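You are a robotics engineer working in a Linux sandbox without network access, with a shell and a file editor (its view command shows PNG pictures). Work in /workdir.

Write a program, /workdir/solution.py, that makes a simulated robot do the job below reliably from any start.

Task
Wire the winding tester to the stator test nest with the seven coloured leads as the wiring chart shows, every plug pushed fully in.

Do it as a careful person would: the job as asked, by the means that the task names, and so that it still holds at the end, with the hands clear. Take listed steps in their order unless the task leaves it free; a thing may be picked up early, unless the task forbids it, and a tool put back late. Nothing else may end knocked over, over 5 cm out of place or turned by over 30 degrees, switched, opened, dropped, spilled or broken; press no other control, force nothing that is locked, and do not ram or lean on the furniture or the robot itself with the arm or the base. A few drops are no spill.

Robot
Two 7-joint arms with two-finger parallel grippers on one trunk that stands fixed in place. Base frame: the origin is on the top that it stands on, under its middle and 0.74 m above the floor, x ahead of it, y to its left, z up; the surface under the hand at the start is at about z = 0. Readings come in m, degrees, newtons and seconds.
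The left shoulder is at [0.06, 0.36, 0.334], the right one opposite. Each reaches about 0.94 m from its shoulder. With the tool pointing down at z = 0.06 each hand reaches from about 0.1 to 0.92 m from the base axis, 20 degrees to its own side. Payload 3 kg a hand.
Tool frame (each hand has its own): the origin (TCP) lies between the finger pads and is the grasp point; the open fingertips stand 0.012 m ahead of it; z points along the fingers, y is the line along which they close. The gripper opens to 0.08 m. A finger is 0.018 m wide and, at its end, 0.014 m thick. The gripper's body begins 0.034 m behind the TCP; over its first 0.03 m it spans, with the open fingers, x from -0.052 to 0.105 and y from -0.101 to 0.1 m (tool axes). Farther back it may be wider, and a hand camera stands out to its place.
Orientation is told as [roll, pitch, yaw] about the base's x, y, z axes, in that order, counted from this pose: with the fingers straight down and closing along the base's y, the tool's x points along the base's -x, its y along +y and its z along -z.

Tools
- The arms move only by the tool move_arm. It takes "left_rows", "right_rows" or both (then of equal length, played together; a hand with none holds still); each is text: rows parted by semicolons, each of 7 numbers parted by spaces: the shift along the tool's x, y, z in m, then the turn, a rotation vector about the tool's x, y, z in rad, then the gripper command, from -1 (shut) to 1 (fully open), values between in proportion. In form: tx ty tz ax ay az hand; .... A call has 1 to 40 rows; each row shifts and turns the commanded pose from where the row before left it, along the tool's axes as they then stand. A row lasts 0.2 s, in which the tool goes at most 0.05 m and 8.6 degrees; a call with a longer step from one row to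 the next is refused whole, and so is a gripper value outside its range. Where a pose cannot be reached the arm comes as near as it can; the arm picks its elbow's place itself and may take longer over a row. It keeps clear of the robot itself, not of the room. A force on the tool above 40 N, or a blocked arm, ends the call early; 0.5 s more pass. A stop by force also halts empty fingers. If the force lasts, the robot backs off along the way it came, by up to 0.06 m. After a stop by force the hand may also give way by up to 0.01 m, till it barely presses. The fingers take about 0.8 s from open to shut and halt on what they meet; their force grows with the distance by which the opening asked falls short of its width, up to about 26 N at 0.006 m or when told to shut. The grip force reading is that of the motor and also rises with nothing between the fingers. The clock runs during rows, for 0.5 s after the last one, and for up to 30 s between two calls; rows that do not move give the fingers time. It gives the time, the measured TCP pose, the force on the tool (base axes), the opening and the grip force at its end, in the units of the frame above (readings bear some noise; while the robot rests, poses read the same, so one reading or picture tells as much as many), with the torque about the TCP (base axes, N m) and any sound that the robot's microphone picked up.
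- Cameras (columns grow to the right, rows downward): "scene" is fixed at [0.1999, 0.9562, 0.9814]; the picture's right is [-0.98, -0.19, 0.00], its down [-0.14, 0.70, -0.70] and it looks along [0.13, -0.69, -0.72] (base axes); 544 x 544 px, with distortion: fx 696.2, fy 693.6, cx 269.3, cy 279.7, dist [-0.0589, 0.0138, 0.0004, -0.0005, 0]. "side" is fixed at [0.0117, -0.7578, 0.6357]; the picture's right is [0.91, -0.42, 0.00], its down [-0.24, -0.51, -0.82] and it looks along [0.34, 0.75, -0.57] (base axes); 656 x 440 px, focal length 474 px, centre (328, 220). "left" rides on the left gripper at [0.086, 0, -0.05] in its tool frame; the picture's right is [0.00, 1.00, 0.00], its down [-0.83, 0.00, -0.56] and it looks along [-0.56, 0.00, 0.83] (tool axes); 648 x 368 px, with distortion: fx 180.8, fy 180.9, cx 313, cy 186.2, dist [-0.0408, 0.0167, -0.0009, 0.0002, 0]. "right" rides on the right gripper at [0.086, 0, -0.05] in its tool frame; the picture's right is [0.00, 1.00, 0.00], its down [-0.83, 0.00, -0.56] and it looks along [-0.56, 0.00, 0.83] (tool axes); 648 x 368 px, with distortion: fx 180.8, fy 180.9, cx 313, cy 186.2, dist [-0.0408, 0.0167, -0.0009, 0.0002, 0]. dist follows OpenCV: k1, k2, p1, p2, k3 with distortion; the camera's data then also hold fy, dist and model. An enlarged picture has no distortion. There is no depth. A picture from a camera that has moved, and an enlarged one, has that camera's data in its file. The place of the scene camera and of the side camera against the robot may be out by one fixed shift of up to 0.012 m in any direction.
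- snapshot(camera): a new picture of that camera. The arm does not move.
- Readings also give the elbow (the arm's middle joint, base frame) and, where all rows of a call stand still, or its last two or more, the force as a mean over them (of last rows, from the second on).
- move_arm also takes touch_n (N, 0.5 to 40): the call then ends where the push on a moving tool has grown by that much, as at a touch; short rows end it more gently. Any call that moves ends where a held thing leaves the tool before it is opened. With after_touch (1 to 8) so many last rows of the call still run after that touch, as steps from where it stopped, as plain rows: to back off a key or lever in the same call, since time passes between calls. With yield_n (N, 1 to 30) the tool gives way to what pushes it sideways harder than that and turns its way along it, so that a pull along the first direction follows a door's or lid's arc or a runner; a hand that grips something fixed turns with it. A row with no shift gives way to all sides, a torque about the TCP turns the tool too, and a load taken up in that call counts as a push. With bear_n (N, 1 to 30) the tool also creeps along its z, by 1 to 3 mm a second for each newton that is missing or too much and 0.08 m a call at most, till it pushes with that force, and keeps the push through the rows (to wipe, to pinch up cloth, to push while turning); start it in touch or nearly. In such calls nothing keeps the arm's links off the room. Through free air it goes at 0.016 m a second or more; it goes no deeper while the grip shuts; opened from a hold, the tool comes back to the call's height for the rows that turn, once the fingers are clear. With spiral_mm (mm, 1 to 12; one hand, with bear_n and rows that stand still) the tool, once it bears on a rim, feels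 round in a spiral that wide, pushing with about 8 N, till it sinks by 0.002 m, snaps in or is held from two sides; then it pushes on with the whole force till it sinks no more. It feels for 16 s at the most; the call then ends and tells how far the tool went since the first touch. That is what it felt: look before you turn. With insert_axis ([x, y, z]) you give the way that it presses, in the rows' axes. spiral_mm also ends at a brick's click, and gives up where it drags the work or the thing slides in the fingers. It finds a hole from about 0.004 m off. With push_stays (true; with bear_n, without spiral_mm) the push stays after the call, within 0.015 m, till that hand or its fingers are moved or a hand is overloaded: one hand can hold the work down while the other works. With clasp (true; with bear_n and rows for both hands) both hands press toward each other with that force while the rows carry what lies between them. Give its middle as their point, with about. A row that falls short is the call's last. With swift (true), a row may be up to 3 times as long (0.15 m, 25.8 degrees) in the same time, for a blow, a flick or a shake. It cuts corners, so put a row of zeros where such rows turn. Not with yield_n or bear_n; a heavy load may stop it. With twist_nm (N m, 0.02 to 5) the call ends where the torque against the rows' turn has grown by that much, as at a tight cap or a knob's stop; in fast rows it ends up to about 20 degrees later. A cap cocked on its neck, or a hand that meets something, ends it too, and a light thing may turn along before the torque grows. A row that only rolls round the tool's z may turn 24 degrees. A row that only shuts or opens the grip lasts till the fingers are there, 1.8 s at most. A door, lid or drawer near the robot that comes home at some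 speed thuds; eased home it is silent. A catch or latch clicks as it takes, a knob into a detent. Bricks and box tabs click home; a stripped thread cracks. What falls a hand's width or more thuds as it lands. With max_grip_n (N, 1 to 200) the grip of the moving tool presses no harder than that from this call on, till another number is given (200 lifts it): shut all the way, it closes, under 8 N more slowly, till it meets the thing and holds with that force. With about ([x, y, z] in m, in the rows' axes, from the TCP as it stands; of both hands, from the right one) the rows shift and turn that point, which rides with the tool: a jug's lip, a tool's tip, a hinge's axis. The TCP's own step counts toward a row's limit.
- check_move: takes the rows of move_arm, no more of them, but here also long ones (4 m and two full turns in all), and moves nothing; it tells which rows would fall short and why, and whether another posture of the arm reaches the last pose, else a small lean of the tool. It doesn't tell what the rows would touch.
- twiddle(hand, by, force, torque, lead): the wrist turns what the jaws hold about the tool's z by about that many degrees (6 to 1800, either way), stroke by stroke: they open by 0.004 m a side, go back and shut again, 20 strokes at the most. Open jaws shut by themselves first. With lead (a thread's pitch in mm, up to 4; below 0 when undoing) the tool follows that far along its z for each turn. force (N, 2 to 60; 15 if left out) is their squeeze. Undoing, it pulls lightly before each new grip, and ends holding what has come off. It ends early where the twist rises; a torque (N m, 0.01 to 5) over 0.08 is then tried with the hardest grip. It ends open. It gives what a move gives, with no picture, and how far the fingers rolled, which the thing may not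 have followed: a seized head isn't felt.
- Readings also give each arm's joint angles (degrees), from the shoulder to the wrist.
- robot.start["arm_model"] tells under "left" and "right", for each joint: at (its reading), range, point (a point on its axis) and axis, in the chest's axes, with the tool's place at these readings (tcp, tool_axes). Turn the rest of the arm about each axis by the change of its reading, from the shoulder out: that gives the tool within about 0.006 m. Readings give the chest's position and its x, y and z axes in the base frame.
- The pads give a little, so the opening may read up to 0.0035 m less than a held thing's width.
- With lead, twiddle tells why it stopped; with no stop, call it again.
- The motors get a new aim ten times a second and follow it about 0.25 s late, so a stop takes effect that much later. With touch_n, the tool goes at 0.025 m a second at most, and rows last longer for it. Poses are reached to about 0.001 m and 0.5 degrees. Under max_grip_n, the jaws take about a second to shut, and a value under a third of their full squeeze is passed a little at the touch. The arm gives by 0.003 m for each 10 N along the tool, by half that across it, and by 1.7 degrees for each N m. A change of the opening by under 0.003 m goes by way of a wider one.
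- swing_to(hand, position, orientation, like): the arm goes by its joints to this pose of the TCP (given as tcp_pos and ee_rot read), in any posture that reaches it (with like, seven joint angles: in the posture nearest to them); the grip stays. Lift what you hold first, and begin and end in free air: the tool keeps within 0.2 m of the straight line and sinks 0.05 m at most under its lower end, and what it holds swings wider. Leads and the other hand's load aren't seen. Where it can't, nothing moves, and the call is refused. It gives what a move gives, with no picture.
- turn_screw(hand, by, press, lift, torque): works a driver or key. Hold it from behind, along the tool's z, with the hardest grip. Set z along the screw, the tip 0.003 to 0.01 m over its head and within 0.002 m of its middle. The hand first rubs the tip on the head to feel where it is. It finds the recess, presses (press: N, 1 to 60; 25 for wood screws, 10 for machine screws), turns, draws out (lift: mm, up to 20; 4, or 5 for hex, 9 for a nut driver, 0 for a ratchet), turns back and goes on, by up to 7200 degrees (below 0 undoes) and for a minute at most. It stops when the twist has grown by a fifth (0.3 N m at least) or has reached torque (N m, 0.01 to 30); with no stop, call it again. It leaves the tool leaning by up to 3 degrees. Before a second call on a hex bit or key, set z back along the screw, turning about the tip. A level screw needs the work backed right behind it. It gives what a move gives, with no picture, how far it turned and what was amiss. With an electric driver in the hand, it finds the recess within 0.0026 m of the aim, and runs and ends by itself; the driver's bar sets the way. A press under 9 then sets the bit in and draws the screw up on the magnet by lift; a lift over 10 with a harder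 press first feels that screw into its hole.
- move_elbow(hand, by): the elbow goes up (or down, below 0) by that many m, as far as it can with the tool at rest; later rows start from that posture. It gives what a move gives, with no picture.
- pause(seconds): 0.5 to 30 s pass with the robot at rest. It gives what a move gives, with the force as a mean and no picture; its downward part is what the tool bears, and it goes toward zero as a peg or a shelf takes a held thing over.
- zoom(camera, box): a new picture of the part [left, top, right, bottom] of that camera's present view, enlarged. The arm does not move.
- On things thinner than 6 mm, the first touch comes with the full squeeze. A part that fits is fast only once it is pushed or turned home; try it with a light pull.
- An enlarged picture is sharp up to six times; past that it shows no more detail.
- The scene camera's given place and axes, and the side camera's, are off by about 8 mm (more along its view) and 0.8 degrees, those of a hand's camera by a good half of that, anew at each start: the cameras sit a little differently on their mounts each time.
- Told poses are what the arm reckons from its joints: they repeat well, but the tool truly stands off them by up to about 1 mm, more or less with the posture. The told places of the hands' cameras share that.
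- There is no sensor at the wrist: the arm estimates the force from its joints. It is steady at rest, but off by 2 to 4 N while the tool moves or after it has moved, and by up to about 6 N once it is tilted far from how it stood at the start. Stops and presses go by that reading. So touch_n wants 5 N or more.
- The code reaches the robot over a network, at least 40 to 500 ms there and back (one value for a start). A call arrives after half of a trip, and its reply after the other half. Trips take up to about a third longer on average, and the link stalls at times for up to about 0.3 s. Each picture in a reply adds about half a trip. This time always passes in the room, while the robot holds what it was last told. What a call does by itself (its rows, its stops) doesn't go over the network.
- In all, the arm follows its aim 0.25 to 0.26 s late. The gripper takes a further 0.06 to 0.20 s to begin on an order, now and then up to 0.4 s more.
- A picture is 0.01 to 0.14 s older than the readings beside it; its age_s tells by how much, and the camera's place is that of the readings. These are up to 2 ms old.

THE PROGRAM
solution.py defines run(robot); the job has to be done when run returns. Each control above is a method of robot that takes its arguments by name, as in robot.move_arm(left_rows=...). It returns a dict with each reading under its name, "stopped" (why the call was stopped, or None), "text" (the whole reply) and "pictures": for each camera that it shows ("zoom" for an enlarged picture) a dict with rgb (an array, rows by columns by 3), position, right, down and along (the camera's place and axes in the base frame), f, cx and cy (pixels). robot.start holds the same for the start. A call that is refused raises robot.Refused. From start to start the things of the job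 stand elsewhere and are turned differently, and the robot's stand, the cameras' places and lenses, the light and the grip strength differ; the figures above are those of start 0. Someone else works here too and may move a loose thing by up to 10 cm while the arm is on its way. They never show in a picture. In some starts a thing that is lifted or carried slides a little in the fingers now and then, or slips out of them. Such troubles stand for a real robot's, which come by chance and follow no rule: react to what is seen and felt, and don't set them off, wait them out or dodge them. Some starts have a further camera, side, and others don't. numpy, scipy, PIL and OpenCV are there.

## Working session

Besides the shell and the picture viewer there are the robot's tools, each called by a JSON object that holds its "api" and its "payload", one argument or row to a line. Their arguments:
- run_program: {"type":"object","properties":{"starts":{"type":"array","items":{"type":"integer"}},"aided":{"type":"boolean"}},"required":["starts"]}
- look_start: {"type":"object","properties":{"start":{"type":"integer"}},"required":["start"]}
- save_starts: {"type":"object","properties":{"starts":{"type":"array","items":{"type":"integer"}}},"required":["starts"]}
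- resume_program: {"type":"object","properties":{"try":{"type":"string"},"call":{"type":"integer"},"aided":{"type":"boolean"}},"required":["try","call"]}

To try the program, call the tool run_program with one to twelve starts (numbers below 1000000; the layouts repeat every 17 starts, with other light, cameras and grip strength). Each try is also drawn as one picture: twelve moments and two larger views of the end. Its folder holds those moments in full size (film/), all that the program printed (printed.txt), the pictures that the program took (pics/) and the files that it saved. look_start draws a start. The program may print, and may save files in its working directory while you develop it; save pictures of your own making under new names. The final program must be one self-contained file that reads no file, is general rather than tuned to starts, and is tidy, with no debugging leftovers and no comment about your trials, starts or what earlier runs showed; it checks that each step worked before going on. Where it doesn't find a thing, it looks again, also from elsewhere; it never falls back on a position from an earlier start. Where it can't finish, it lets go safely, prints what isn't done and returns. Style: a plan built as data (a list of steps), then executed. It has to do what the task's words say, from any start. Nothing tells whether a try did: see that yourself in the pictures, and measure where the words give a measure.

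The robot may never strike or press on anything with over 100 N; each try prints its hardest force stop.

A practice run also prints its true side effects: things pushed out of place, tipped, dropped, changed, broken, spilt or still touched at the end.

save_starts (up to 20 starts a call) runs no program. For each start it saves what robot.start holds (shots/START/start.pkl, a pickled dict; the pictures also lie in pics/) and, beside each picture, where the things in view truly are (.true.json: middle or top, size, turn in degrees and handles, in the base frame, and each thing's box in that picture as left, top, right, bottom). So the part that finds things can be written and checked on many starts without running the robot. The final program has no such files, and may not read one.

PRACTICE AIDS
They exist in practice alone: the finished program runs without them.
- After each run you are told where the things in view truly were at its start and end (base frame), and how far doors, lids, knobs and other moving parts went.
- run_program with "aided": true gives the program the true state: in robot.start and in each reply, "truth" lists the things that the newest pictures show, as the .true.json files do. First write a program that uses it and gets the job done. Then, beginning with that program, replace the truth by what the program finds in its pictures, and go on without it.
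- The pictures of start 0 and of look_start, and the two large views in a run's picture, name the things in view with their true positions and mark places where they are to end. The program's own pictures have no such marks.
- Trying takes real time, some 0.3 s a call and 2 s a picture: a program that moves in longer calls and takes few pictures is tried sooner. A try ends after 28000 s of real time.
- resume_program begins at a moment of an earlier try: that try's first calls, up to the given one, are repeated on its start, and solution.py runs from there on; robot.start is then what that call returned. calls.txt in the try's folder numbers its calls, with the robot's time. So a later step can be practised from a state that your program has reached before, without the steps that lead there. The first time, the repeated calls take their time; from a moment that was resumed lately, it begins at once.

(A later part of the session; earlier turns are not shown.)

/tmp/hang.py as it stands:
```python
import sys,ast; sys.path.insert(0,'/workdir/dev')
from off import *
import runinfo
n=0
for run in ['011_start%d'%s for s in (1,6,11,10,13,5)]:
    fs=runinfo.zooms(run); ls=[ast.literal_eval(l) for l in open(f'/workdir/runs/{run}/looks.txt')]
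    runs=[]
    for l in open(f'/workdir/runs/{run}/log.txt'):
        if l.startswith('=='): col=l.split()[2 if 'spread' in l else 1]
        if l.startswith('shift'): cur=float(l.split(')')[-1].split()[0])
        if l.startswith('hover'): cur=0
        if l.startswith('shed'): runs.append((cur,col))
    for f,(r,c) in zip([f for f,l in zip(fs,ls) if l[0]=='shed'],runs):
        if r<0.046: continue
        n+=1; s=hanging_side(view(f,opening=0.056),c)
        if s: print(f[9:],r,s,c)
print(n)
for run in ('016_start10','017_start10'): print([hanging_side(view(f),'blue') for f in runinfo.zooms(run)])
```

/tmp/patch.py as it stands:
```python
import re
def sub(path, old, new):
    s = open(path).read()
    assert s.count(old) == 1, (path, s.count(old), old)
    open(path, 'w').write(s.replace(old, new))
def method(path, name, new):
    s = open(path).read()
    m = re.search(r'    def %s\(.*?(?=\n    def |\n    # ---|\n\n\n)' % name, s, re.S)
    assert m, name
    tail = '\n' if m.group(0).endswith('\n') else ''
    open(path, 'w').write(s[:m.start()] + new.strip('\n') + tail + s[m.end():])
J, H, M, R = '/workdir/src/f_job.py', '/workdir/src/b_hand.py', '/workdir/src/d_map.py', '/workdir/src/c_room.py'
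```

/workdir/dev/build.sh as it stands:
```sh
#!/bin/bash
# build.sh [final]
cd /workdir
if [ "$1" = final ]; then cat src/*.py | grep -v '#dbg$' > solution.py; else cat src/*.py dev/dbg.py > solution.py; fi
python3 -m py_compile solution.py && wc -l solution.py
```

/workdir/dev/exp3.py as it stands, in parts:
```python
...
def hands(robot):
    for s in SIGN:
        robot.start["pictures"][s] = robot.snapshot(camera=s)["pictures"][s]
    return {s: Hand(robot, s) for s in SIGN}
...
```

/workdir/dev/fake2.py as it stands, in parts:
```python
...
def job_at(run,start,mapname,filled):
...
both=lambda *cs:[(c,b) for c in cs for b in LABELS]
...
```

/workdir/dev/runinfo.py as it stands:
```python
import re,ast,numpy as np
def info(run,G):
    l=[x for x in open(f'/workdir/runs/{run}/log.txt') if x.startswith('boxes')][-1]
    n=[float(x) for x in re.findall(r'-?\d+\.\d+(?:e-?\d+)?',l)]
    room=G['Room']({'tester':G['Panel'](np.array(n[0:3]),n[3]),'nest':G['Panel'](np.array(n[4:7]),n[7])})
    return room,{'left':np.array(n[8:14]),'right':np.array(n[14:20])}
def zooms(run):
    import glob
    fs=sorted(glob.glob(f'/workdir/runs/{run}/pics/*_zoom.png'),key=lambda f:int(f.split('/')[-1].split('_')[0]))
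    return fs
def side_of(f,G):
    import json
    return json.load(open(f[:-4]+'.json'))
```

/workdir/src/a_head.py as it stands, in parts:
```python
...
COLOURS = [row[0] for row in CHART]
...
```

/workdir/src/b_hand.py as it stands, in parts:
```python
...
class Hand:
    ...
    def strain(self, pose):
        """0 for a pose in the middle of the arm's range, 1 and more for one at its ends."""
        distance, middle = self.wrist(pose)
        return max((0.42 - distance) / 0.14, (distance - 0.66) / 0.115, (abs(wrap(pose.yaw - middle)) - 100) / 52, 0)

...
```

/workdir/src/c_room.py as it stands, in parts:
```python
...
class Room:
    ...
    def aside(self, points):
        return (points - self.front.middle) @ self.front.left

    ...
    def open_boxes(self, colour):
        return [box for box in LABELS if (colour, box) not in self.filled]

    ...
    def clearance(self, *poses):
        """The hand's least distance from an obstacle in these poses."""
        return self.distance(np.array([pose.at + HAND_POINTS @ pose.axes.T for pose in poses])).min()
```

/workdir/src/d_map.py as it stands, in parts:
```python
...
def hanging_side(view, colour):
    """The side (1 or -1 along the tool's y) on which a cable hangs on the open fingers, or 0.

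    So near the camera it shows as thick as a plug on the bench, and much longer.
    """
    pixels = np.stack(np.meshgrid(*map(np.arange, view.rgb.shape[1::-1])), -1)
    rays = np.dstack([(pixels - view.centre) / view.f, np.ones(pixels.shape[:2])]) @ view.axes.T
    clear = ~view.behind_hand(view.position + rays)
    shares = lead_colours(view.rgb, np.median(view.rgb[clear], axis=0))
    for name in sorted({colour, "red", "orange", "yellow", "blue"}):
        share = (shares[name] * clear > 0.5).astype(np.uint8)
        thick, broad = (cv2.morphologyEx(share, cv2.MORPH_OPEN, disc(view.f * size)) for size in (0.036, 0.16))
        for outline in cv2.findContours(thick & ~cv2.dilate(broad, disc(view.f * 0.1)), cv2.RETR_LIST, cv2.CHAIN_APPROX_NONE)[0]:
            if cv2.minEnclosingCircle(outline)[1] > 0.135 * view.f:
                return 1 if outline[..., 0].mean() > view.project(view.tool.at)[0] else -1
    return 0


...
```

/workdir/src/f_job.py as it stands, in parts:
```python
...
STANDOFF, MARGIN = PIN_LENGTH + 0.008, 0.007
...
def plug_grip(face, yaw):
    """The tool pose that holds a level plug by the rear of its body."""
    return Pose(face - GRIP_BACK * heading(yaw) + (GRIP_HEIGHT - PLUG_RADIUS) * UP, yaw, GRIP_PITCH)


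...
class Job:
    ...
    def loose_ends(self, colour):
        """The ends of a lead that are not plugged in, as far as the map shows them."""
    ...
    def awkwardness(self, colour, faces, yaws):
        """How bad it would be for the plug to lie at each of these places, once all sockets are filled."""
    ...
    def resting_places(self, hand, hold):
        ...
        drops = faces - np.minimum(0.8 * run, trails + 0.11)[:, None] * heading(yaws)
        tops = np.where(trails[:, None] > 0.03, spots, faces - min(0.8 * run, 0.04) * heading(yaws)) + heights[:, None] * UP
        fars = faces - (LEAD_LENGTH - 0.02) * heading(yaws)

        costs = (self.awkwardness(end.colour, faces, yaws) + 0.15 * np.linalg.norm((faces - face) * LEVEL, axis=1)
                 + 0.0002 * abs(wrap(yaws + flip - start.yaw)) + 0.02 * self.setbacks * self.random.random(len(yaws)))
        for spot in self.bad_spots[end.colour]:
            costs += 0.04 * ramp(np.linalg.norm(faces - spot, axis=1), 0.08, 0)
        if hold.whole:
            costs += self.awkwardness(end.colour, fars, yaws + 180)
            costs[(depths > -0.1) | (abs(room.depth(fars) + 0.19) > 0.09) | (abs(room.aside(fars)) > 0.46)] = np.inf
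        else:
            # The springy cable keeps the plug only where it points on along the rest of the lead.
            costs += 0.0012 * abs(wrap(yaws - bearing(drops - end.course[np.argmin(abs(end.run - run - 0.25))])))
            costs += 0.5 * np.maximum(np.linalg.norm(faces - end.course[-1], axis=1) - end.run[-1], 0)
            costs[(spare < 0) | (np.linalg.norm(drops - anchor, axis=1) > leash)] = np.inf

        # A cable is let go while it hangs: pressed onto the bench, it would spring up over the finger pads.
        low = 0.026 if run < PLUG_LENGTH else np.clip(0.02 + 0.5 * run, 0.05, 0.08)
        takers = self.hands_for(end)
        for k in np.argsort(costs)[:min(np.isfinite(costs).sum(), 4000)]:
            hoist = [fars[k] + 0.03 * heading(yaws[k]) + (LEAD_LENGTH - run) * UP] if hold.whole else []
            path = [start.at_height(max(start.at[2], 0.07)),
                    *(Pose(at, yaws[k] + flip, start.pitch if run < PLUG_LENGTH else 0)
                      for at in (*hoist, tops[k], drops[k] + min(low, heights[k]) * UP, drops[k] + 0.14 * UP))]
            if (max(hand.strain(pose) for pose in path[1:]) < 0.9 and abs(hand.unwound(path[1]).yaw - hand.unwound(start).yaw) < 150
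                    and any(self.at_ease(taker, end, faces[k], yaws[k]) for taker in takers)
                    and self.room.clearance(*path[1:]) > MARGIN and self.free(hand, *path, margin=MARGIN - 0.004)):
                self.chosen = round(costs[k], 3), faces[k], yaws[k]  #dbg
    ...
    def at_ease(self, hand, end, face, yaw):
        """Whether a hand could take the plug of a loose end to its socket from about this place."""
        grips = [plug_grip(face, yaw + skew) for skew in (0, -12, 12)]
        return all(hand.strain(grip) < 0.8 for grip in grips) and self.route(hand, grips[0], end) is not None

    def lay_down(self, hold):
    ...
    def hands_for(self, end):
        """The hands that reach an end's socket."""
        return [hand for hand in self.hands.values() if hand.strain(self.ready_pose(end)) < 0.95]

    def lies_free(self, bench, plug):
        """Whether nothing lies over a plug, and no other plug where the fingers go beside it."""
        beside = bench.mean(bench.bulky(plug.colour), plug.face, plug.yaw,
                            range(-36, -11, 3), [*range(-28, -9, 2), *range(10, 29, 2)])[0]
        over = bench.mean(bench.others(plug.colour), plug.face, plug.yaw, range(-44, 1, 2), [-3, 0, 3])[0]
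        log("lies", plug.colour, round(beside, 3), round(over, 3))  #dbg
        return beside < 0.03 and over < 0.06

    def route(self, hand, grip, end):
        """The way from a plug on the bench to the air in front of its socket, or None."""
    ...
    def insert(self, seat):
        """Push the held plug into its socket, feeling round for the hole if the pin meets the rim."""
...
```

View /workdir/pics/m.png

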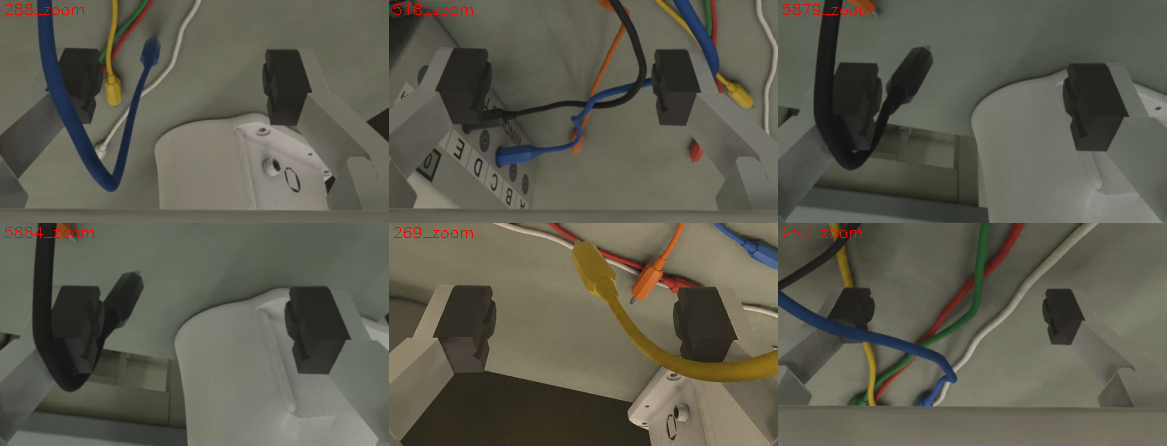

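```bash
cd /workdir; cat > /tmp/p1.py <<'E'
import sys; sys.path.insert(0,'/tmp')
from patch import *
sub(M,'''        share = (shares[name] * clear > 0.5).astype(np.uint8)
''','''        share = ((shares[name] > 0.5) & (clear | (name not in ("black", "white")))).astype(np.uint8)
''')
sub(J,'''        takers = self.hands_for(end)
''','''        takers = self.hands_for(end)
''')
E
python3 /tmp/p1.py; python3 /tmp/hang.py; python3 dev/fake2.py 2>&1 | cut -c1-260
```

```text
runs/011_start6/pics/105_zoom.png 0.062 -1 blue
runs/011_start11/pics/269_zoom.png 0.07 1 yellow
runs/011_start11/pics/293_zoom.png 0.086 1 yellow
runs/011_start10/pics/288_zoom.png 0.15 -1 blue
runs/011_start10/pics/544_zoom.png 0.15 -1 orange
runs/011_start10/pics/1170_zoom.png 0.07 -1 blue
runs/011_start10/pics/1912_zoom.png 0.07 1 white
runs/011_start5/pics/997_zoom.png 0.23 1 orange
runs/011_start5/pics/2369_zoom.png 0.094 1 black
runs/011_start5/pics/5808_zoom.png 0.118 -1 black
runs/011_start5/pics/5813_zoom.png 0.118 -1 black
runs/011_start5/pics/6055_zoom.png 0.062 1 white
199
[-1, -1, -1, 0, 1, 0]
[-1, -1, 0]
== blue ['Plug([0.2495, -0.0385] y-108.5 s1.00)', 'Plug([0.331, 0.522] y92.5 s0.99)'] [['left', 'right'], ['left', 'right']]
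  take left Plug([0.331, 0.522] y92.5 s0.99) tester ['Pose([0.3582, 0.4985, 0.088] y92.5 p2.0 r0.0)', 'Pose([0.3582, 0.2717, 0.088] y-0.0 p2.0 r0.0)']
  t 0.2
== white ['Plug([0.1755, -0.2583] y-86.7 s0.98)'] [['left', 'right']]
  hold left Pose([0.1719, -0.1964, 0.0132] y-86.7 p0.0 r0.0) 0.062 0 0
lay 0.007 [0.1678, -0.2398, 0.0] -96.7256 Pose([0.1724, -0.2001, 0.088] y-96.7 p0.0 r0.0) Pose([0.1736, -0.1905, 0.051] y-96.7 p0.0 r0.0)
  t 1.0
== black ['Plug([0.1866, 0.1996] y109.3 s0.99)'] [['right']]
  take right Plug([0.1866, 0.1996] y109.3 s0.99) nest ['Pose([0.3589, 0.1769, 0.088] y109.3 p2.0 r0.0)', 'Pose([0.3569, -0.4366, 0.088] y-0.1 p2.0 r0.0)']
  t 0.2
== orange ['Plug([0.3829, 0.3699] y79.7 s0.99)'] [['left', 'right']]
  hold right Pose([0.2973, 0.0814, 0.0132] y95.7 p0.0 r0.0) 0.302 0 28
lay 0.268 [0.3093, 0.1663, 0.0] 70.1211 Pose([0.2276, -0.0596, 0.1172] y70.1 p0.0 r0.0) Pose([0.2271, -0.0609, 0.08] y70.1 p0.0 r0.0)
  t 1.8
order ['green', 'orange', 'yellow', 'blue', 'black', 'white', 'red'] map_001.jpg
== spread green 0.0 ['Plug([0.3449, -0.5998] y-97.1 s0.99)', 'Plug([0.4144, -0.0325] y88.3 s0.99)'] 1 map_002.jpg
  hold right Pose([0.3466, -0.5859, 0.0152] y82.9 p-16.0 r0.0) 0.014 180 0 True
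lay 0.076 [0.3344, -0.6005, 0.0] -77.1376 Pose([0.2182, -0.0916, 0.558] y102.9 p-16.0 r0.0) Pose([0.3319, -0.5896, 0.088] y102.9 p-16.0 r0.0) Pose([0.3319, -0.5896, 0.026] y102.9 p-16.0 r0.0)
  t 3.4
== spread orange 0.0 ['Plug([0.3486, 0.1703] y106.0 s0.99)', 'Plug([0.4137, -0.3664] y-51.9 s0.89)'] 1 map_003.jpg
  hold left Pose([0.3649, -0.3056, 0.0152] y-17.9 p-16.0 r0.0) 0.078 0 28 False
lay 0.154 [0.3971, 0.2393, 0.0] 72.1369 Pose([0.3849, 0.2012, 0.093] y72.1 p0.0 r0.0) Pose([0.378, 0.1799, 0.059] y72.1 p0.0 r0.0)
  t 1.2
== spread yellow 0.0 ['Plug([0.2878, 0.1785] y104.2 s1.00)', 'Plug([0.4336, -0.3762] y-71.0 s0.93)'] 1 map_004.jpg
  hold right Pose([0.2912, 0.1649, 0.0132] y104.2 p0.0 r0.0) 0.014 0 0 True
lay 0.051 [0.3252, 0.2595, 0.0] 74.1762 Pose([0.1828, -0.2427, 0.558] y74.2 p0.0 r0.0) Pose([0.3221, 0.2488, 0.088] y74.2 p0.0 r0.0) Pose([0.3221, 0.2488, 0.026] y74.2 p0.0 r0.0)
  t 1.7
== spread blue 0.0 ['Plug([0.2802, 0.0778] y98.9 s1.00)', 'Plug([0.3733, -0.4864] y-74.6 s0.98)'] 1 map_005.jpg
  hold right Pose([0.3696, -0.4729, 0.0152] y77.4 p-16.0 r0.0) 0.014 180 -28 False
lay 0.094 [0.3466, -0.5405, 0.0] -92.5955 Pose([0.3471, -0.5293, 0.088] y87.4 p-16.0 r0.0) Pose([0.3471, -0.5293, 0.026] y87.4 p-16.0 r0.0)
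  t 1.2
== spread black 0.0 ['Plug([0.21, 0.1214] y101.6 s1.00)', 'Plug([0.3105, -0.4413] y-81.1 s0.98)'] 1 map_006.jpg
  hold right Pose([0.3083, -0.4274, 0.0152] y98.9 p-16.0 r0.0) 0.014 180 0 False
lay 0.13 [0.2743, -0.6403, 0.0] -91.1193 Pose([0.2745, -0.6291, 0.088] y88.9 p-16.0 r0.0) Pose([0.2745, -0.6291, 0.026] y88.9 p-16.0 r0.0)
  t 1.2
== spread white 0.0 ['Plug([0.2239, -0.0021] y79.2 s1.00)', 'Plug([0.181, -0.5665] y-86.7 s0.95)'] 1 map_007.jpg
  hold right Pose([0.1806, -0.5605, 0.0152] y93.3 p-16.0 r0.0) 0.006 180 0 False
lay 0.063 [0.2983, -0.6404, 0.0] -66.7452 Pose([0.2964, -0.636, 0.088] y113.3 p-16.0 r0.0) Pose([0.2964, -0.636, 0.026] y113.3 p-16.0 r0.0)
  t 1.2
```

```bash
cd /workdir; cat > /tmp/t.py <<'E'
import sys; sys.path.insert(0,'/workdir/dev')
from fake2 import *
j=job_at('011_start11',11,'map_076',both(*[c for c in COLOURS if c!='white'])+[('white','tester')])
e=j.loose_ends('white')[0]; g=plug_grip(e.plug.face,e.plug.yaw)
print(j.lies_free(j.map,e.plug), j.room.clearance(g), [(h.strain(g), j.route(h,g,e)) for h in j.hands.values()])
E
python3 /tmp/t.py | cut -c1-400
```

```text
lies white 0.0 0.004
True 0.0041786552133580845 [(0, None), (np.float64(1.3384543170551426), None)]
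```

```bash
cd /workdir; cat > /tmp/p1.py <<'E'
import sys; sys.path.insert(0,'/tmp')
from patch import *
sub(J,'''        return all(hand.strain(grip) < 0.8 for grip in grips) and self.route(hand, grips[0], end) is not None
''','''        return (all(hand.strain(grip) < 0.8 for grip in grips) and self.room.clearance(*grips) > MARGIN + 0.01
                and self.route(hand, grips[0], end) is not None)
''')
sub(J,'''        if hold.whole:
            costs += self.awkwardness(end.colour, fars, yaws + 180)
''','''        if len(room.open_boxes(end.colour)) == 2:
            leftward = np.sign(room.aside(face) - room.aside(end.course[-1]))
            costs[leftward * (room.aside(faces) - room.aside(fars if hold.whole else end.course[-1])) < -0.05] = np.inf
        if hold.whole:
            costs += self.awkwardness(end.colour, fars, yaws + 180)
''')
E
python3 /tmp/p1.py; python3 dev/fake2.py 2>&1 | cut -c1-260; dev/build.sh
```

```text
== blue ['Plug([0.2495, -0.0385] y-108.5 s1.00)', 'Plug([0.331, 0.522] y92.5 s0.99)'] [['left', 'right'], ['left', 'right']]
  take left Plug([0.331, 0.522] y92.5 s0.99) tester ['Pose([0.3582, 0.4985, 0.088] y92.5 p2.0 r0.0)', 'Pose([0.3582, 0.2717, 0.088] y-0.0 p2.0 r0.0)']
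  t 0.2
== white ['Plug([0.1755, -0.2583] y-86.7 s0.98)'] [['left', 'right']]
  hold left Pose([0.1719, -0.1964, 0.0132] y-86.7 p0.0 r0.0) 0.062 0 0
lay 0.007 [0.1678, -0.2398, 0.0] -96.7256 Pose([0.1724, -0.2001, 0.088] y-96.7 p0.0 r0.0) Pose([0.1736, -0.1905, 0.051] y-96.7 p0.0 r0.0)
  t 1.0
== black ['Plug([0.1866, 0.1996] y109.3 s0.99)'] [['right']]
  take right Plug([0.1866, 0.1996] y109.3 s0.99) nest ['Pose([0.3589, 0.1769, 0.088] y109.3 p2.0 r0.0)', 'Pose([0.3569, -0.4366, 0.088] y-0.1 p2.0 r0.0)']
  t 0.1
== orange ['Plug([0.3829, 0.3699] y79.7 s0.99)'] [['left', 'right']]
  hold right Pose([0.2973, 0.0814, 0.0132] y95.7 p0.0 r0.0) 0.302 0 28
lay 0.268 [0.3093, 0.1663, 0.0] 70.1211 Pose([0.2276, -0.0596, 0.1172] y70.1 p0.0 r0.0) Pose([0.2271, -0.0609, 0.08] y70.1 p0.0 r0.0)
  t 1.7
order ['green', 'orange', 'yellow', 'blue', 'black', 'white', 'red'] map_001.jpg
== spread green 0.0 ['Plug([0.3449, -0.5998] y-97.1 s0.99)', 'Plug([0.4144, -0.0325] y88.3 s0.99)'] 1 map_002.jpg
  hold right Pose([0.3466, -0.5859, 0.0152] y82.9 p-16.0 r0.0) 0.014 180 0 True
lay 0.076 [0.3344, -0.6005, 0.0] -77.1376 Pose([0.2182, -0.0916, 0.558] y102.9 p-16.0 r0.0) Pose([0.3319, -0.5896, 0.088] y102.9 p-16.0 r0.0) Pose([0.3319, -0.5896, 0.026] y102.9 p-16.0 r0.0)
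  t 3.1
== spread orange 0.0 ['Plug([0.3486, 0.1703] y106.0 s0.99)', 'Plug([0.4137, -0.3664] y-51.9 s0.89)'] 1 map_003.jpg
  hold left Pose([0.3649, -0.3056, 0.0152] y-17.9 p-16.0 r0.0) 0.078 0 28 False
lay 0.22 [0.3238, -0.1604, 0.0] -27.8631 Pose([0.2885, -0.1418, 0.093] y-27.9 p0.0 r0.0) Pose([0.2687, -0.1313, 0.059] y-27.9 p0.0 r0.0)
  t 1.3
== spread yellow 0.0 ['Plug([0.2878, 0.1785] y104.2 s1.00)', 'Plug([0.4336, -0.3762] y-71.0 s0.93)'] 1 map_004.jpg
  hold right Pose([0.2912, 0.1649, 0.0132] y104.2 p0.0 r0.0) 0.014 0 0 True
lay 0.051 [0.3252, 0.2595, 0.0] 74.1762 Pose([0.1828, -0.2427, 0.558] y74.2 p0.0 r0.0) Pose([0.3221, 0.2488, 0.088] y74.2 p0.0 r0.0) Pose([0.3221, 0.2488, 0.026] y74.2 p0.0 r0.0)
  t 1.5
== spread blue 0.0 ['Plug([0.2802, 0.0778] y98.9 s1.00)', 'Plug([0.3733, -0.4864] y-74.6 s0.98)'] 1 map_005.jpg
  hold right Pose([0.3696, -0.4729, 0.0152] y77.4 p-16.0 r0.0) 0.014 180 -28 False
lay 0.098 [0.2863, -0.6203, 0.0] -102.5955 Pose([0.2888, -0.6094, 0.088] y77.4 p-16.0 r0.0) Pose([0.2888, -0.6094, 0.026] y77.4 p-16.0 r0.0)
  t 1.0
== spread black 0.0 ['Plug([0.21, 0.1214] y101.6 s1.00)', 'Plug([0.3105, -0.4413] y-81.1 s0.98)'] 1 map_006.jpg
  hold right Pose([0.3083, -0.4274, 0.0152] y98.9 p-16.0 r0.0) 0.014 180 0 False
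lay 0.13 [0.2743, -0.6403, 0.0] -91.1193 Pose([0.2745, -0.6291, 0.088] y88.9 p-16.0 r0.0) Pose([0.2745, -0.6291, 0.026] y88.9 p-16.0 r0.0)
  t 1.1
== spread white 0.0 ['Plug([0.2239, -0.0021] y79.2 s1.00)', 'Plug([0.181, -0.5665] y-86.7 s0.95)'] 1 map_007.jpg
  hold right Pose([0.1806, -0.5605, 0.0152] y93.3 p-16.0 r0.0) 0.006 180 0 False
lay 0.063 [0.2983, -0.6404, 0.0] -66.7452 Pose([0.2964, -0.636, 0.088] y113.3 p-16.0 r0.0) Pose([0.2964, -0.636, 0.026] y113.3 p-16.0 r0.0)
  t 1.1
1414 solution.py
```

{"api": "run_program", "payload": {
  "starts": [22,30,27,28,17,19,20,21,24,25,26,12]
}}

```text
start 22: the program ran to its end; ended at 2769 s after 1212 calls; force stops 3, the hardest at 40 N; side effects: none; picture: runs/018_start22/film.png
truly, at the start (base frame, m): white test lead middle [0.18, -0.281, 0.003]; white plug middle [0.221, -0.016, 0.006], turned -52.0 degrees; white plug middle [0.18, -0.55, 0.006], turned 180.0 degrees; red test lead middle [0.175, -0.06, 0.003]; red plug middle [0.115, 0.203, 0.006], turned 79.0 degrees; red plug middle [0.24, -0.323, 0.006], turned 130.0 degrees; green test lead middle [0.378, -0.314, 0.003]; green plug middle [0.413, -0.046, 0.006], turned 101.0 degrees; green plug middle [0.346, -0.582, 0.006], turned 4.0 degrees; black test lead middle [0.26, -0.16, 0.003]; black plug middle [0.211, 0.106, 0.006], turned -167.0 degrees; black plug middle [0.307, -0.425, 0.006], turned 48.0 degrees; yellow test lead middle [0.35, -0.101, 0.003]; yellow plug middle [0.29, 0.163, 0.006], turned -173.0 degrees; yellow plug middle [0.427, -0.359, 0.006], turned -167.0 degrees; orange test lead middle [0.362, -0.108, 0.004]
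truly, at the end (base frame, m): white test lead middle [0.244, -0.203, 0.015]; white plug middle [0.433, -0.06, 0.045], turned -56.0 degrees; white plug middle [0.152, -0.445, 0.006], turned 170.0 degrees; red test lead middle [0.305, -0.098, 0.027]; red plug middle [0.433, 0.036, 0.045], turned -69.0 degrees; red plug middle [0.433, -0.244, 0.045], turned -101.0 degrees; green test lead middle [0.314, -0.204, 0.026]; green plug middle [0.433, -0.156, 0.045], turned -89.0 degrees; green plug middle [0.433, -0.34, 0.045], turned 89.0 degrees; black test lead middle [0.331, -0.247, 0.031]; black plug middle [0.433, -0.092, 0.045], turned 90.0 degrees; black plug middle [0.425, -0.434, 0.044], turned -95.0 degrees; yellow test lead middle [0.312, -0.136, 0.018]; yellow plug middle [0.433, 0.004, 0.045], turned 89.0 degrees; yellow plug middle [0.433, -0.276, 0.045], turned -156.0 degrees; orange test lead middle [0.282, -0.057, 0.018]
Not done: neither hand can get at the orange lead.
Not done: neither hand can get at the white lead.
Not done: the yellow plug does not go fully into socket V1.
Not done: the white lead is not in socket U2 of the nest.
Not done: the orange lead is not in socket W2 of the nest.

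start 30: the program ran to its end; ended at 1349 s after 680 calls; force stops 0; side effects: none; picture: runs/018_start30/film.png
truly, at the start (base frame, m): white test lead middle [0.183, 0.151, 0.003]; white plug middle [0.196, 0.421, 0.006], turned 170.0 degrees; white plug middle [0.172, -0.118, 0.006], turned 133.0 degrees; red test lead middle [0.234, 0.233, 0.003]; red plug middle [0.278, 0.499, 0.006], turned 30.0 degrees; red plug middle [0.189, -0.034, 0.006], turned 130.0 degrees; green test lead middle [0.274, 0.057, 0.003]; green plug middle [0.269, 0.326, 0.006], turned 177.0 degrees; green plug middle [0.281, -0.213, 0.006], turned 168.0 degrees; black test lead middle [0.431, 0.019, 0.003]; black plug middle [0.421, 0.289, 0.006], turned 175.0 degrees; black plug middle [0.441, -0.251, 0.006], turned 117.0 degrees; yellow test lead middle [0.325, 0.12, 0.003]; yellow plug middle [0.324, 0.389, 0.006], turned 177.0 degrees; yellow plug middle [0.327, -0.151, 0.006], turned 174.0 degrees; orange test lead middle [0.407, 0.201, 0.003]
truly, at the end (base frame, m): white test lead middle [0.317, 0.063, 0.025]; white plug middle [0.433, 0.24, 0.045], turned -38.0 degrees; white plug middle [0.433, -0.104, 0.045], turned -117.0 degrees; red test lead middle [0.306, 0.2, 0.021]; red plug middle [0.433, 0.336, 0.045], turned -112.0 degrees; red plug middle [0.433, 0.056, 0.045], turned 110.0 degrees; green test lead middle [0.307, 0.073, 0.022]; green plug middle [0.433, 0.144, 0.045], turned -70.0 degrees; green plug middle [0.433, -0.04, 0.045], turned -148.0 degrees; black test lead middle [0.322, 0.045, 0.017]; black plug middle [0.433, 0.208, 0.045], turned -90.0 degrees; black plug middle [0.433, -0.136, 0.045], turned -90.0 degrees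; yellow test lead middle [0.319, 0.145, 0.02]; yellow plug middle [0.433, 0.304, 0.045], turned -107.0 degrees; yellow plug middle [0.433, 0.024, 0.045], turned -118.0 degrees; orange test lead middle [0.307, 0.059, 0.023]
All seven leads are in, every plug fully.

start 27: the program ran to its end; ended at 1468 s after 837 calls; force stops 1, the hardest at 40 N; side effects: none; picture: runs/018_start27/film.png
truly, at the start (base frame, m): white test lead middle [0.197, 0.156, 0.003]; white plug middle [0.182, 0.425, 0.006], turned 174.0 degrees; white plug middle [0.213, -0.114, 0.006], turned 119.0 degrees; red test lead middle [0.24, 0.133, 0.005]; red plug middle [0.256, 0.4, 0.006], turned 169.0 degrees; red plug middle [0.277, -0.133, 0.006], turned 11.0 degrees; green test lead middle [0.25, 0.057, 0.004]; green plug middle [0.269, 0.326, 0.006], turned 180.0 degrees; green plug middle [0.241, -0.211, 0.006], turned 5.0 degrees; black test lead middle [0.435, 0.206, 0.003]; black plug middle [0.449, 0.476, 0.006], turned 171.0 degrees; black plug middle [0.421, -0.063, 0.006], turned 130.0 degrees; yellow test lead middle [0.317, 0.04, 0.003]; yellow plug middle [0.329, 0.31, 0.006], turned 174.0 degrees; yellow plug middle [0.307, -0.23, 0.006], turned 171.0 degrees; orange test lead middle [0.366, 0.159, 0.003]
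truly, at the end (base frame, m): white test lead middle [0.317, 0.068, 0.027]; white plug middle [0.433, 0.24, 0.045], turned -168.0 degrees; white plug middle [0.433, -0.104, 0.045], turned 121.0 degrees; red test lead middle [0.309, 0.192, 0.023]; red plug middle [0.433, 0.336, 0.045], turned 90.0 degrees; red plug middle [0.433, 0.056, 0.045], turned 81.0 degrees; green test lead middle [0.305, 0.06, 0.028]; green plug middle [0.433, 0.144, 0.045], turned -71.0 degrees; green plug middle [0.433, -0.04, 0.045], turned -94.0 degrees; black test lead middle [0.326, 0.052, 0.024]; black plug middle [0.433, 0.208, 0.045], turned -90.0 degrees; black plug middle [0.433, -0.136, 0.045], turned -91.0 degrees; yellow test lead middle [0.345, 0.123, 0.029]; yellow plug middle [0.433, 0.304, 0.045], turned -90.0 degrees; yellow plug middle [0.433, 0.024, 0.045], turned 90.0 degrees; orange test lead middle [0.317, 0.091, 0.022]
All seven leads are in, every plug fully.

start 28: the program ran to its end; ended at 200 s after 141 calls; force stops 0; side effects: none; picture: runs/018_start28/film.png
truly, at the start (base frame, m): white test lead middle [0.17, -0.069, 0.003]; white plug middle [0.165, 0.201, 0.006], turned 177.0 degrees; white plug middle [0.182, -0.337, 0.006], turned -177.0 degrees; red test lead middle [0.213, 0.054, 0.002]; red plug middle [0.244, 0.322, 0.006], turned 93.0 degrees; red plug middle [0.174, -0.213, 0.007], turned 84.0 degrees; green test lead middle [0.39, -0.22, 0.003]; green plug middle [0.434, 0.045, 0.007], turned -105.0 degrees; green plug middle [0.376, -0.485, 0.006], turned 96.0 degrees; black test lead middle [0.286, -0.067, 0.003]; black plug middle [0.292, 0.203, 0.006], turned -179.0 degrees; black plug middle [0.287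, -0.336, 0.006], turned -164.0 degrees; yellow test lead middle [0.411, -0.058, 0.003]; yellow plug middle [0.422, 0.207, 0.006], turned 152.0 degrees; yellow plug middle [0.423, -0.327, 0.006], turned 155.0 degrees; orange test lead middle [0.32, 0.006, 0.004]
truly, at the end (base frame, m): white test lead middle [0.17, -0.069, 0.003]; white plug middle [0.165, 0.201, 0.006], turned 177.0 degrees; white plug middle [0.182, -0.337, 0.006], turned -177.0 degrees; red test lead middle [0.213, 0.054, 0.002]; red plug middle [0.244, 0.322, 0.006], turned 93.0 degrees; red plug middle [0.174, -0.213, 0.007], turned 84.0 degrees; green test lead middle [0.39, -0.22, 0.003]; green plug middle [0.434, 0.045, 0.007], turned -105.0 degrees; green plug middle [0.376, -0.485, 0.006], turned 96.0 degrees; black test lead middle [0.286, -0.067, 0.003]; black plug middle [0.292, 0.203, 0.006], turned -179.0 degrees; black plug middle [0.287, -0.336, 0.006], turned -164.0 degrees; yellow test lead middle [0.411, -0.058, 0.003]; yellow plug middle [0.422, 0.207, 0.006], turned 152.0 degrees; yellow plug middle [0.423, -0.327, 0.006], turned 155.0 degrees; orange test lead middle [0.32, 0.006, 0.004]
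Not done: the pictures of the sockets do not agree.
Not done: the red lead is not in socket A of the tester.
Not done: the red lead is not in socket U1 of the nest.
Not done: the yellow lead is not in socket B of the tester.
Not done: the yellow lead is not in socket V1 of the nest.
Not done: the blue lead is not in socket C of the tester.
Not done: the blue lead is not in socket W1 of the nest.
Not done: the white lead is not in socket D of the tester.
Not done: the white lead is not in socket U2 of the nest.
Not done: the black lead is not in socket E of the tester.
Not done: the black lead is not in socket V2 of the nest.
Not done: the orange lead is not in socket F of the tester.
Not done: the orange lead is not in socket W2 of the nest.
Not done: the green lead is not in socket EARTH of the tester.
Not done: the green lead is not in socket FRAME of the nest.

start 17: the program ran to its end; ended at 1947 s after 985 calls; force stops 6, the hardest at 57 N; side effects: none; picture: runs/018_start17/film.png
truly, at the start (base frame, m): white test lead middle [0.135, 0.035, 0.003]; white plug middle [0.187, 0.3, 0.006], turned 160.0 degrees; white plug middle [0.083, -0.23, 0.006], turned 108.0 degrees; red test lead middle [0.212, -0.038, 0.003]; red plug middle [0.243, 0.228, 0.006], turned -159.0 degrees; red plug middle [0.19, -0.307, 0.006], turned -21.0 degrees; green test lead middle [0.241, -0.123, 0.003]; green plug middle [0.163, 0.133, 0.006], turned -156.0 degrees; green plug middle [0.291, -0.386, 0.006], turned 18.0 degrees; black test lead middle [0.306, 0.008, 0.003]; black plug middle [0.305, 0.278, 0.006], turned 173.0 degrees; black plug middle [0.308, -0.262, 0.006], turned 84.0 degrees; yellow test lead middle [0.329, -0.08, 0.003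]; yellow plug middle [0.327, 0.19, 0.006], turned 8.0 degrees; yellow plug middle [0.33, -0.35, 0.006], turned 166.0 degrees; orange test lead middle [0.386, 0.091, 0.003]
truly, at the end (base frame, m): white test lead middle [0.361, -0.096, 0.057]; white plug middle [0.433, 0.09, 0.045], turned 90.0 degrees; white plug middle [0.433, -0.254, 0.045], turned 90.0 degrees; red test lead middle [0.307, 0.044, 0.021]; red plug middle [0.433, 0.186, 0.045], turned 87.0 degrees; red plug middle [0.433, -0.094, 0.045], turned -118.0 degrees; green test lead middle [0.301, -0.114, 0.018]; green plug middle [0.433, -0.006, 0.045], turned -90.0 degrees; green plug middle [0.433, -0.19, 0.045], turned -90.0 degrees; black test lead middle [0.327, -0.095, 0.022]; black plug middle [0.433, 0.058, 0.045], turned -79.0 degrees; black plug middle [0.433, -0.286, 0.045], turned -89.0 degrees; yellow test lead middle [0.324, -0.017, 0.016]; yellow plug middle [0.433, 0.154, 0.045], turned -90.0 degrees; yellow plug middle [0.433, -0.126, 0.045], turned -90.0 degrees; orange test lead middle [0.335, -0.073, 0.023]
All seven leads are in, every plug fully.

start 19: the program ran to its end; ended at 1983 s after 905 calls; force stops 0; side effects: none; picture: runs/018_start19/film.png
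truly, at the start (base frame, m): white test lead middle [0.198, -0.063, 0.003]; white plug middle [0.186, 0.207, 0.006], turned 175.0 degrees; white plug middle [0.211, -0.332, 0.006], turned 138.0 degrees; red test lead middle [0.241, -0.042, 0.003]; red plug middle [0.238, 0.228, 0.006], turned 40.0 degrees; red plug middle [0.243, -0.312, 0.006], turned 140.0 degrees; green test lead middle [0.264, -0.139, 0.003]; green plug middle [0.268, 0.131, 0.006], turned 175.0 degrees; green plug middle [0.261, -0.409, 0.006], turned 166.0 degrees; black test lead middle [0.297, -0.052, 0.003]; black plug middle [0.292, 0.218, 0.006], turned 175.0 degrees; black plug middle [0.303, -0.322, 0.006], turned 135.0 degrees; yellow test lead middle [0.33, -0.13, 0.003]; yellow plug middle [0.33, 0.14, 0.006], turned 178.0 degrees; yellow plug middle [0.33, -0.4, 0.006], turned 177.0 degrees; orange test lead middle [0.407, -0.011, 0.003]
truly, at the end (base frame, m): white test lead middle [0.317, -0.131, 0.025]; white plug middle [0.433, 0.04, 0.045], turned 100.0 degrees; white plug middle [0.433, -0.304, 0.045], turned 126.0 degrees; red test lead middle [0.308, -0.002, 0.021]; red plug middle [0.433, 0.136, 0.045], turned 78.0 degrees; red plug middle [0.433, -0.144, 0.045], turned -166.0 degrees; green test lead middle [0.315, -0.135, 0.029]; green plug middle [0.433, -0.056, 0.045], turned -85.0 degrees; green plug middle [0.433, -0.24, 0.045], turned 91.0 degrees; black test lead middle [0.328, -0.155, 0.023]; black plug middle [0.433, 0.008, 0.045], turned -89.0 degrees; black plug middle [0.433, -0.336, 0.045], turned 76.0 degrees; yellow test lead middle [0.316, -0.055, 0.018]; yellow plug middle [0.433, 0.104, 0.045], turned -89.0 degrees; yellow plug middle [0.433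, -0.176, 0.045], turned -110.0 degrees; orange test lead middle [0.311, -0.145, 0.019]
All seven leads are in, every plug fully.

start 20: the program ran to its end; ended at 965 s after 513 calls; force stops 0; side effects: none; picture: runs/018_start20/film.png
truly, at the start (base frame, m): white test lead middle [0.2, 0.048, 0.003]; white plug middle [0.208, 0.318, 0.006], turned 171.0 degrees; white plug middle [0.192, -0.222, 0.006], turned 134.0 degrees; red test lead middle [0.237, 0.04, 0.003]; red plug middle [0.243, 0.31, 0.006], turned 38.0 degrees; red plug middle [0.231, -0.23, 0.006], turned 138.0 degrees; green test lead middle [0.26, -0.044, 0.003]; green plug middle [0.264, 0.226, 0.006], turned 175.0 degrees; green plug middle [0.257, -0.314, 0.006], turned 166.0 degrees; black test lead middle [0.293, 0.063, 0.003]; black plug middle [0.287, 0.334, 0.006], turned 175.0 degrees; black plug middle [0.301, -0.206, 0.006], turned 135.0 degrees; yellow test lead middle [0.33, -0.03, 0.003]; yellow plug middle [0.33, 0.24, 0.006], turned 178.0 degrees; yellow plug middle [0.33, -0.3, 0.006], turned 176.0 degrees; orange test lead middle [0.355, 0.05, 0.003]
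truly, at the end (base frame, m): white test lead middle [0.319, -0.034, 0.029]; white plug middle [0.433, 0.14, 0.045], turned 108.0 degrees; white plug middle [0.433, -0.204, 0.045], turned -98.0 degrees; red test lead middle [0.306, 0.095, 0.02]; red plug middle [0.433, 0.236, 0.045], turned -95.0 degrees; red plug middle [0.433, -0.044, 0.045], turned -151.0 degrees; green test lead middle [0.298, -0.045, 0.021]; green plug middle [0.433, 0.044, 0.045], turned -7.0 degrees; green plug middle [0.433, -0.14, 0.045], turned -97.0 degrees; black test lead middle [0.328, -0.044, 0.026]; black plug middle [0.433, 0.108, 0.045], turned -4.0 degrees; black plug middle [0.433, -0.236, 0.045], turned -91.0 degrees; yellow test lead middle [0.318, 0.034, 0.019]; yellow plug middle [0.433, 0.204, 0.045], turned -89.0 degrees; yellow plug middle [0.433, -0.076, 0.045], turned 175.0 degrees; orange test lead middle [0.312, -0.069, 0.017]
All seven leads are in, every plug fully.

start 21: the program ran to its end; ended at 1525 s after 776 calls; force stops 1, the hardest at 40 N; side effects: none; picture: runs/018_start21/film.png
truly, at the start (base frame, m): white test lead middle [0.164, 0.006, 0.003]; white plug middle [0.168, 0.276, 0.006], turned 172.0 degrees; white plug middle [0.161, -0.264, 0.006], turned 135.0 degrees; red test lead middle [0.225, 0.083, 0.003]; red plug middle [0.255, 0.351, 0.006], turned 33.0 degrees; red plug middle [0.195, -0.185, 0.006], turned 133.0 degrees; green test lead middle [0.27, -0.065, 0.003]; green plug middle [0.281, 0.205, 0.006], turned 173.0 degrees; green plug middle [0.261, -0.335, 0.006], turned 164.0 degrees; black test lead middle [0.3, 0.089, 0.003]; black plug middle [0.298, 0.36, 0.006], turned 174.0 degrees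; black plug middle [0.304, -0.18, 0.006], turned 134.0 degrees; yellow test lead middle [0.317, -0.045, 0.003]; yellow plug middle [0.317, 0.225, 0.006], turned 176.0 degrees; yellow plug middle [0.318, -0.315, 0.006], turned 174.0 degrees; orange test lead middle [0.422, 0.076, 0.003]
truly, at the end (base frame, m): white test lead middle [0.319, -0.031, 0.028]; white plug middle [0.433, 0.14, 0.045], turned -79.0 degrees; white plug middle [0.433, -0.204, 0.045], turned -46.0 degrees; red test lead middle [0.307, 0.101, 0.021]; red plug middle [0.433, 0.236, 0.045], turned 75.0 degrees; red plug middle [0.433, -0.044, 0.045], turned -153.0 degrees; green test lead middle [0.3, -0.058, 0.019]; green plug middle [0.433, 0.044, 0.045], turned 163.0 degrees; green plug middle [0.433, -0.14, 0.045], turned -110.0 degrees; black test lead middle [0.33, -0.062, 0.027]; black plug middle [0.433, 0.108, 0.045], turned -90.0 degrees; black plug middle [0.433, -0.236, 0.045], turned 90.0 degrees; yellow test lead middle [0.338, 0.015, 0.021]; yellow plug middle [0.433, 0.204, 0.045], turned -90.0 degrees; yellow plug middle [0.433, -0.076, 0.045], turned -84.0 degrees; orange test lead middle [0.313, -0.031, 0.017]
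All seven leads are in, every plug fully.

start 24: the program ran to its end; ended at 1236 s after 654 calls; force stops 1, the hardest at 40 N; side effects: none; picture: runs/018_start24/film.png
truly, at the start (base frame, m): white test lead middle [0.193, 0.078, 0.003]; white plug middle [0.207, 0.347, 0.006], turned 170.0 degrees; white plug middle [0.18, -0.192, 0.006], turned 133.0 degrees; red test lead middle [0.207, 0.003, 0.003]; red plug middle [0.225, 0.272, 0.006], turned 36.0 degrees; red plug middle [0.188, -0.266, 0.006], turned 136.0 degrees; green test lead middle [0.262, -0.025, 0.003]; green plug middle [0.272, 0.244, 0.006], turned 174.0 degrees; green plug middle [0.253, -0.295, 0.006], turned 164.0 degrees; black test lead middle [0.298, 0.067, 0.003]; black plug middle [0.288, 0.337, 0.006], turned 176.0 degrees; black plug middle [0.309, -0.203, 0.006], turned 135.0 degrees; yellow test lead middle [0.335, -0.066, 0.003]; yellow plug middle [0.324, 0.203, 0.006], turned 179.0 degrees; yellow plug middle [0.346, -0.336, 0.006], turned 176.0 degrees; orange test lead middle [0.413, 0.056, 0.003]
truly, at the end (base frame, m): white test lead middle [0.319, -0.033, 0.027]; white plug middle [0.433, 0.14, 0.045], turned 87.0 degrees; white plug middle [0.433, -0.204, 0.045], turned -134.0 degrees; red test lead middle [0.307, 0.091, 0.023]; red plug middle [0.433, 0.236, 0.045], turned 90.0 degrees; red plug middle [0.433, -0.044, 0.045], turned 90.0 degrees; green test lead middle [0.298, -0.042, 0.019]; green plug middle [0.433, 0.044, 0.045], turned 9.0 degrees; green plug middle [0.433, -0.14, 0.045], turned 177.0 degrees; black test lead middle [0.322, -0.059, 0.022]; black plug middle [0.433, 0.108, 0.045], turned -91.0 degrees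; black plug middle [0.433, -0.236, 0.045], turned -90.0 degrees; yellow test lead middle [0.32, 0.029, 0.022]; yellow plug middle [0.433, 0.203, 0.045], turned 98.0 degrees; yellow plug middle [0.433, -0.076, 0.045], turned -98.0 degrees; orange test lead middle [0.315, -0.019, 0.02]
All seven leads are in, every plug fully.

start 25: the program ran to its end; ended at 1118 s after 548 calls; force stops 0; side effects: none; picture: runs/018_start25/film.png
truly, at the start (base frame, m): white test lead middle [0.219, -0.106, 0.003]; white plug middle [0.221, 0.164, 0.006], turned 171.0 degrees; white plug middle [0.217, -0.376, 0.006], turned 110.0 degrees; red test lead middle [0.298, 0.105, 0.003]; red plug middle [0.334, 0.371, 0.006], turned 35.0 degrees; red plug middle [0.24, -0.155, 0.006], turned 177.0 degrees; green test lead middle [0.201, 0.044, 0.003]; green plug middle [0.215, 0.313, 0.006], turned 172.0 degrees; green plug middle [0.188, -0.226, 0.006], turned 160.0 degrees; black test lead middle [0.294, 0.012, 0.004]; black plug middle [0.276, 0.278, 0.006], turned -5.0 degrees; black plug middle [0.283, -0.252, 0.006], turned 167.0 degrees; yellow test lead middle [0.393, -0.104, 0.003]; yellow plug middle [0.403, 0.165, 0.006], turned 171.0 degrees; yellow plug middle [0.38, -0.374, 0.006], turned 170.0 degrees; orange test lead middle [0.418, 0.053, 0.003]
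truly, at the end (base frame, m): white test lead middle [0.319, -0.035, 0.026]; white plug middle [0.433, 0.14, 0.045], turned -35.0 degrees; white plug middle [0.433, -0.204, 0.045], turned 141.0 degrees; red test lead middle [0.309, 0.097, 0.02]; red plug middle [0.433, 0.236, 0.045], turned 90.0 degrees; red plug middle [0.433, -0.044, 0.045], turned 90.0 degrees; green test lead middle [0.296, -0.047, 0.023]; green plug middle [0.433, 0.044, 0.045], turned -100.0 degrees; green plug middle [0.433, -0.14, 0.045], turned -176.0 degrees; black test lead middle [0.321, -0.055, 0.026]; black plug middle [0.433, 0.107, 0.045], turned -89.0 degrees; black plug middle [0.433, -0.236, 0.045], turned -90.0 degrees; yellow test lead middle [0.321, 0.064, 0.018]; yellow plug middle [0.433, 0.204, 0.045], turned 84.0 degrees; yellow plug middle [0.433, -0.076, 0.045], turned -95.0 degrees; orange test lead middle [0.312, -0.072, 0.018]
All seven leads are in, every plug fully.

start 26: the program ran to its end; ended at 2250 s after 1062 calls; force stops 0; side effects: none; picture: runs/018_start26/film.png
truly, at the start (base frame, m): white test lead middle [0.224, -0.166, 0.003]; white plug middle [0.208, 0.103, 0.006], turned 163.0 degrees; white plug middle [0.237, -0.436, 0.006], turned 153.0 degrees; red test lead middle [0.204, -0.066, 0.003]; red plug middle [0.173, 0.202, 0.006], turned 17.0 degrees; red plug middle [0.239, -0.334, 0.007], turned -80.0 degrees; green test lead middle [0.284, -0.147, 0.003]; green plug middle [0.272, 0.123, 0.006], turned 167.0 degrees; green plug middle [0.298, -0.417, 0.006], turned 110.0 degrees; black test lead middle [0.31, -0.053, 0.003]; black plug middle [0.32, 0.216, 0.006], turned 171.0 degrees; black plug middle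 [0.313, -0.322, 0.006], turned 165.0 degrees; yellow test lead middle [0.344, -0.145, 0.003]; yellow plug middle [0.333, 0.124, 0.006], turned 179.0 degrees; yellow plug middle [0.356, -0.415, 0.006], turned 176.0 degrees; orange test lead middle [0.416, -0.158, 0.003]
truly, at the end (base frame, m): white test lead middle [0.332, -0.135, 0.027]; white plug middle [0.433, 0.04, 0.045], turned 16.0 degrees; white plug middle [0.433, -0.304, 0.045], turned -114.0 degrees; red test lead middle [0.342, 0.011, 0.029]; red plug middle [0.433, 0.136, 0.045], turned -90.0 degrees; red plug middle [0.433, -0.144, 0.045], turned 91.0 degrees; green test lead middle [0.3, -0.149, 0.019]; green plug middle [0.433, -0.056, 0.045], turned -90.0 degrees; green plug middle [0.433, -0.24, 0.045], turned -138.0 degrees; black test lead middle [0.325, -0.151, 0.022]; black plug middle [0.433, 0.008, 0.045], turned -90.0 degrees; black plug middle [0.433, -0.336, 0.045], turned -90.0 degrees; yellow test lead middle [0.322, -0.068, 0.018]; yellow plug middle [0.433, 0.104, 0.045], turned -96.0 degrees; yellow plug middle [0.433, -0.176, 0.045], turned 91.0 degrees; orange test lead middle [0.341, -0.099, 0.016]
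All seven leads are in, every plug fully.

start 12: the program ran to its end; ended at 163 s after 120 calls; force stops 0; side effects: none; picture: runs/018_start12/film.png
truly, at the start (base frame, m): white test lead middle [0.205, -0.092, 0.003]; white plug middle [0.196, 0.177, 0.006], turned -180.0 degrees; white plug middle [0.214, -0.361, 0.006], turned -7.0 degrees; red test lead middle [0.204, 0.089, 0.003]; red plug middle [0.23, 0.357, 0.006], turned 1.0 degrees; red plug middle [0.177, -0.179, 0.006], turned -172.0 degrees; green test lead middle [0.274, -0.013, 0.005]; green plug middle [0.264, 0.25, 0.006], turned 16.0 degrees; green plug middle [0.235, -0.277, 0.006], turned 179.0 degrees; black test lead middle [0.306, 0.113, 0.003]; black plug middle [0.324, 0.382, 0.006], turned 168.0 degrees; black plug middle [0.289, -0.157, 0.006], turned 21.0 degrees; yellow test lead middle [0.252, -0.007, 0.003]; yellow plug middle [0.205, 0.259, 0.007], turned -78.0 degrees; yellow plug middle [0.296, -0.274, 0.006], turned 176.0 degrees; orange test lead middle [0.362, 0.09, 0.003]
truly, at the end (base frame, m): white test lead middle [0.205, -0.092, 0.003]; white plug middle [0.196, 0.177, 0.006], turned -180.0 degrees; white plug middle [0.214, -0.361, 0.006], turned -7.0 degrees; red test lead middle [0.204, 0.089, 0.003]; red plug middle [0.23, 0.357, 0.006], turned 1.0 degrees; red plug middle [0.177, -0.179, 0.006], turned -172.0 degrees; green test lead middle [0.274, -0.013, 0.005]; green plug middle [0.264, 0.25, 0.006], turned 16.0 degrees; green plug middle [0.235, -0.277, 0.006], turned 179.0 degrees; black test lead middle [0.306, 0.113, 0.003]; black plug middle [0.324, 0.382, 0.006], turned 168.0 degrees; black plug middle [0.289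, -0.157, 0.006], turned 21.0 degrees; yellow test lead middle [0.252, -0.007, 0.003]; yellow plug middle [0.205, 0.259, 0.007], turned -78.0 degrees; yellow plug middle [0.296, -0.274, 0.006], turned 176.0 degrees; orange test lead middle [0.362, 0.09, 0.003]
Not done: the left arm stopped: out of reach.
Not done: the red lead is not in socket A of the tester.
Not done: the red lead is not in socket U1 of the nest.
Not done: the yellow lead is not in socket B of the tester.
Not done: the yellow lead is not in socket V1 of the nest.
Not done: the blue lead is not in socket C of the tester.
Not done: the blue lead is not in socket W1 of the nest.
Not done: the white lead is not in socket D of the tester.
Not done: the white lead is not in socket U2 of the nest.
Not done: the black lead is not in socket E of the tester.
Not done: the black lead is not in socket V2 of the nest.
Not done: the orange lead is not in socket F of the tester.
Not done: the orange lead is not in socket W2 of the nest.
Not done: the green lead is not in socket EARTH of the tester.
Not done: the green lead is not in socket FRAME of the nest.
```

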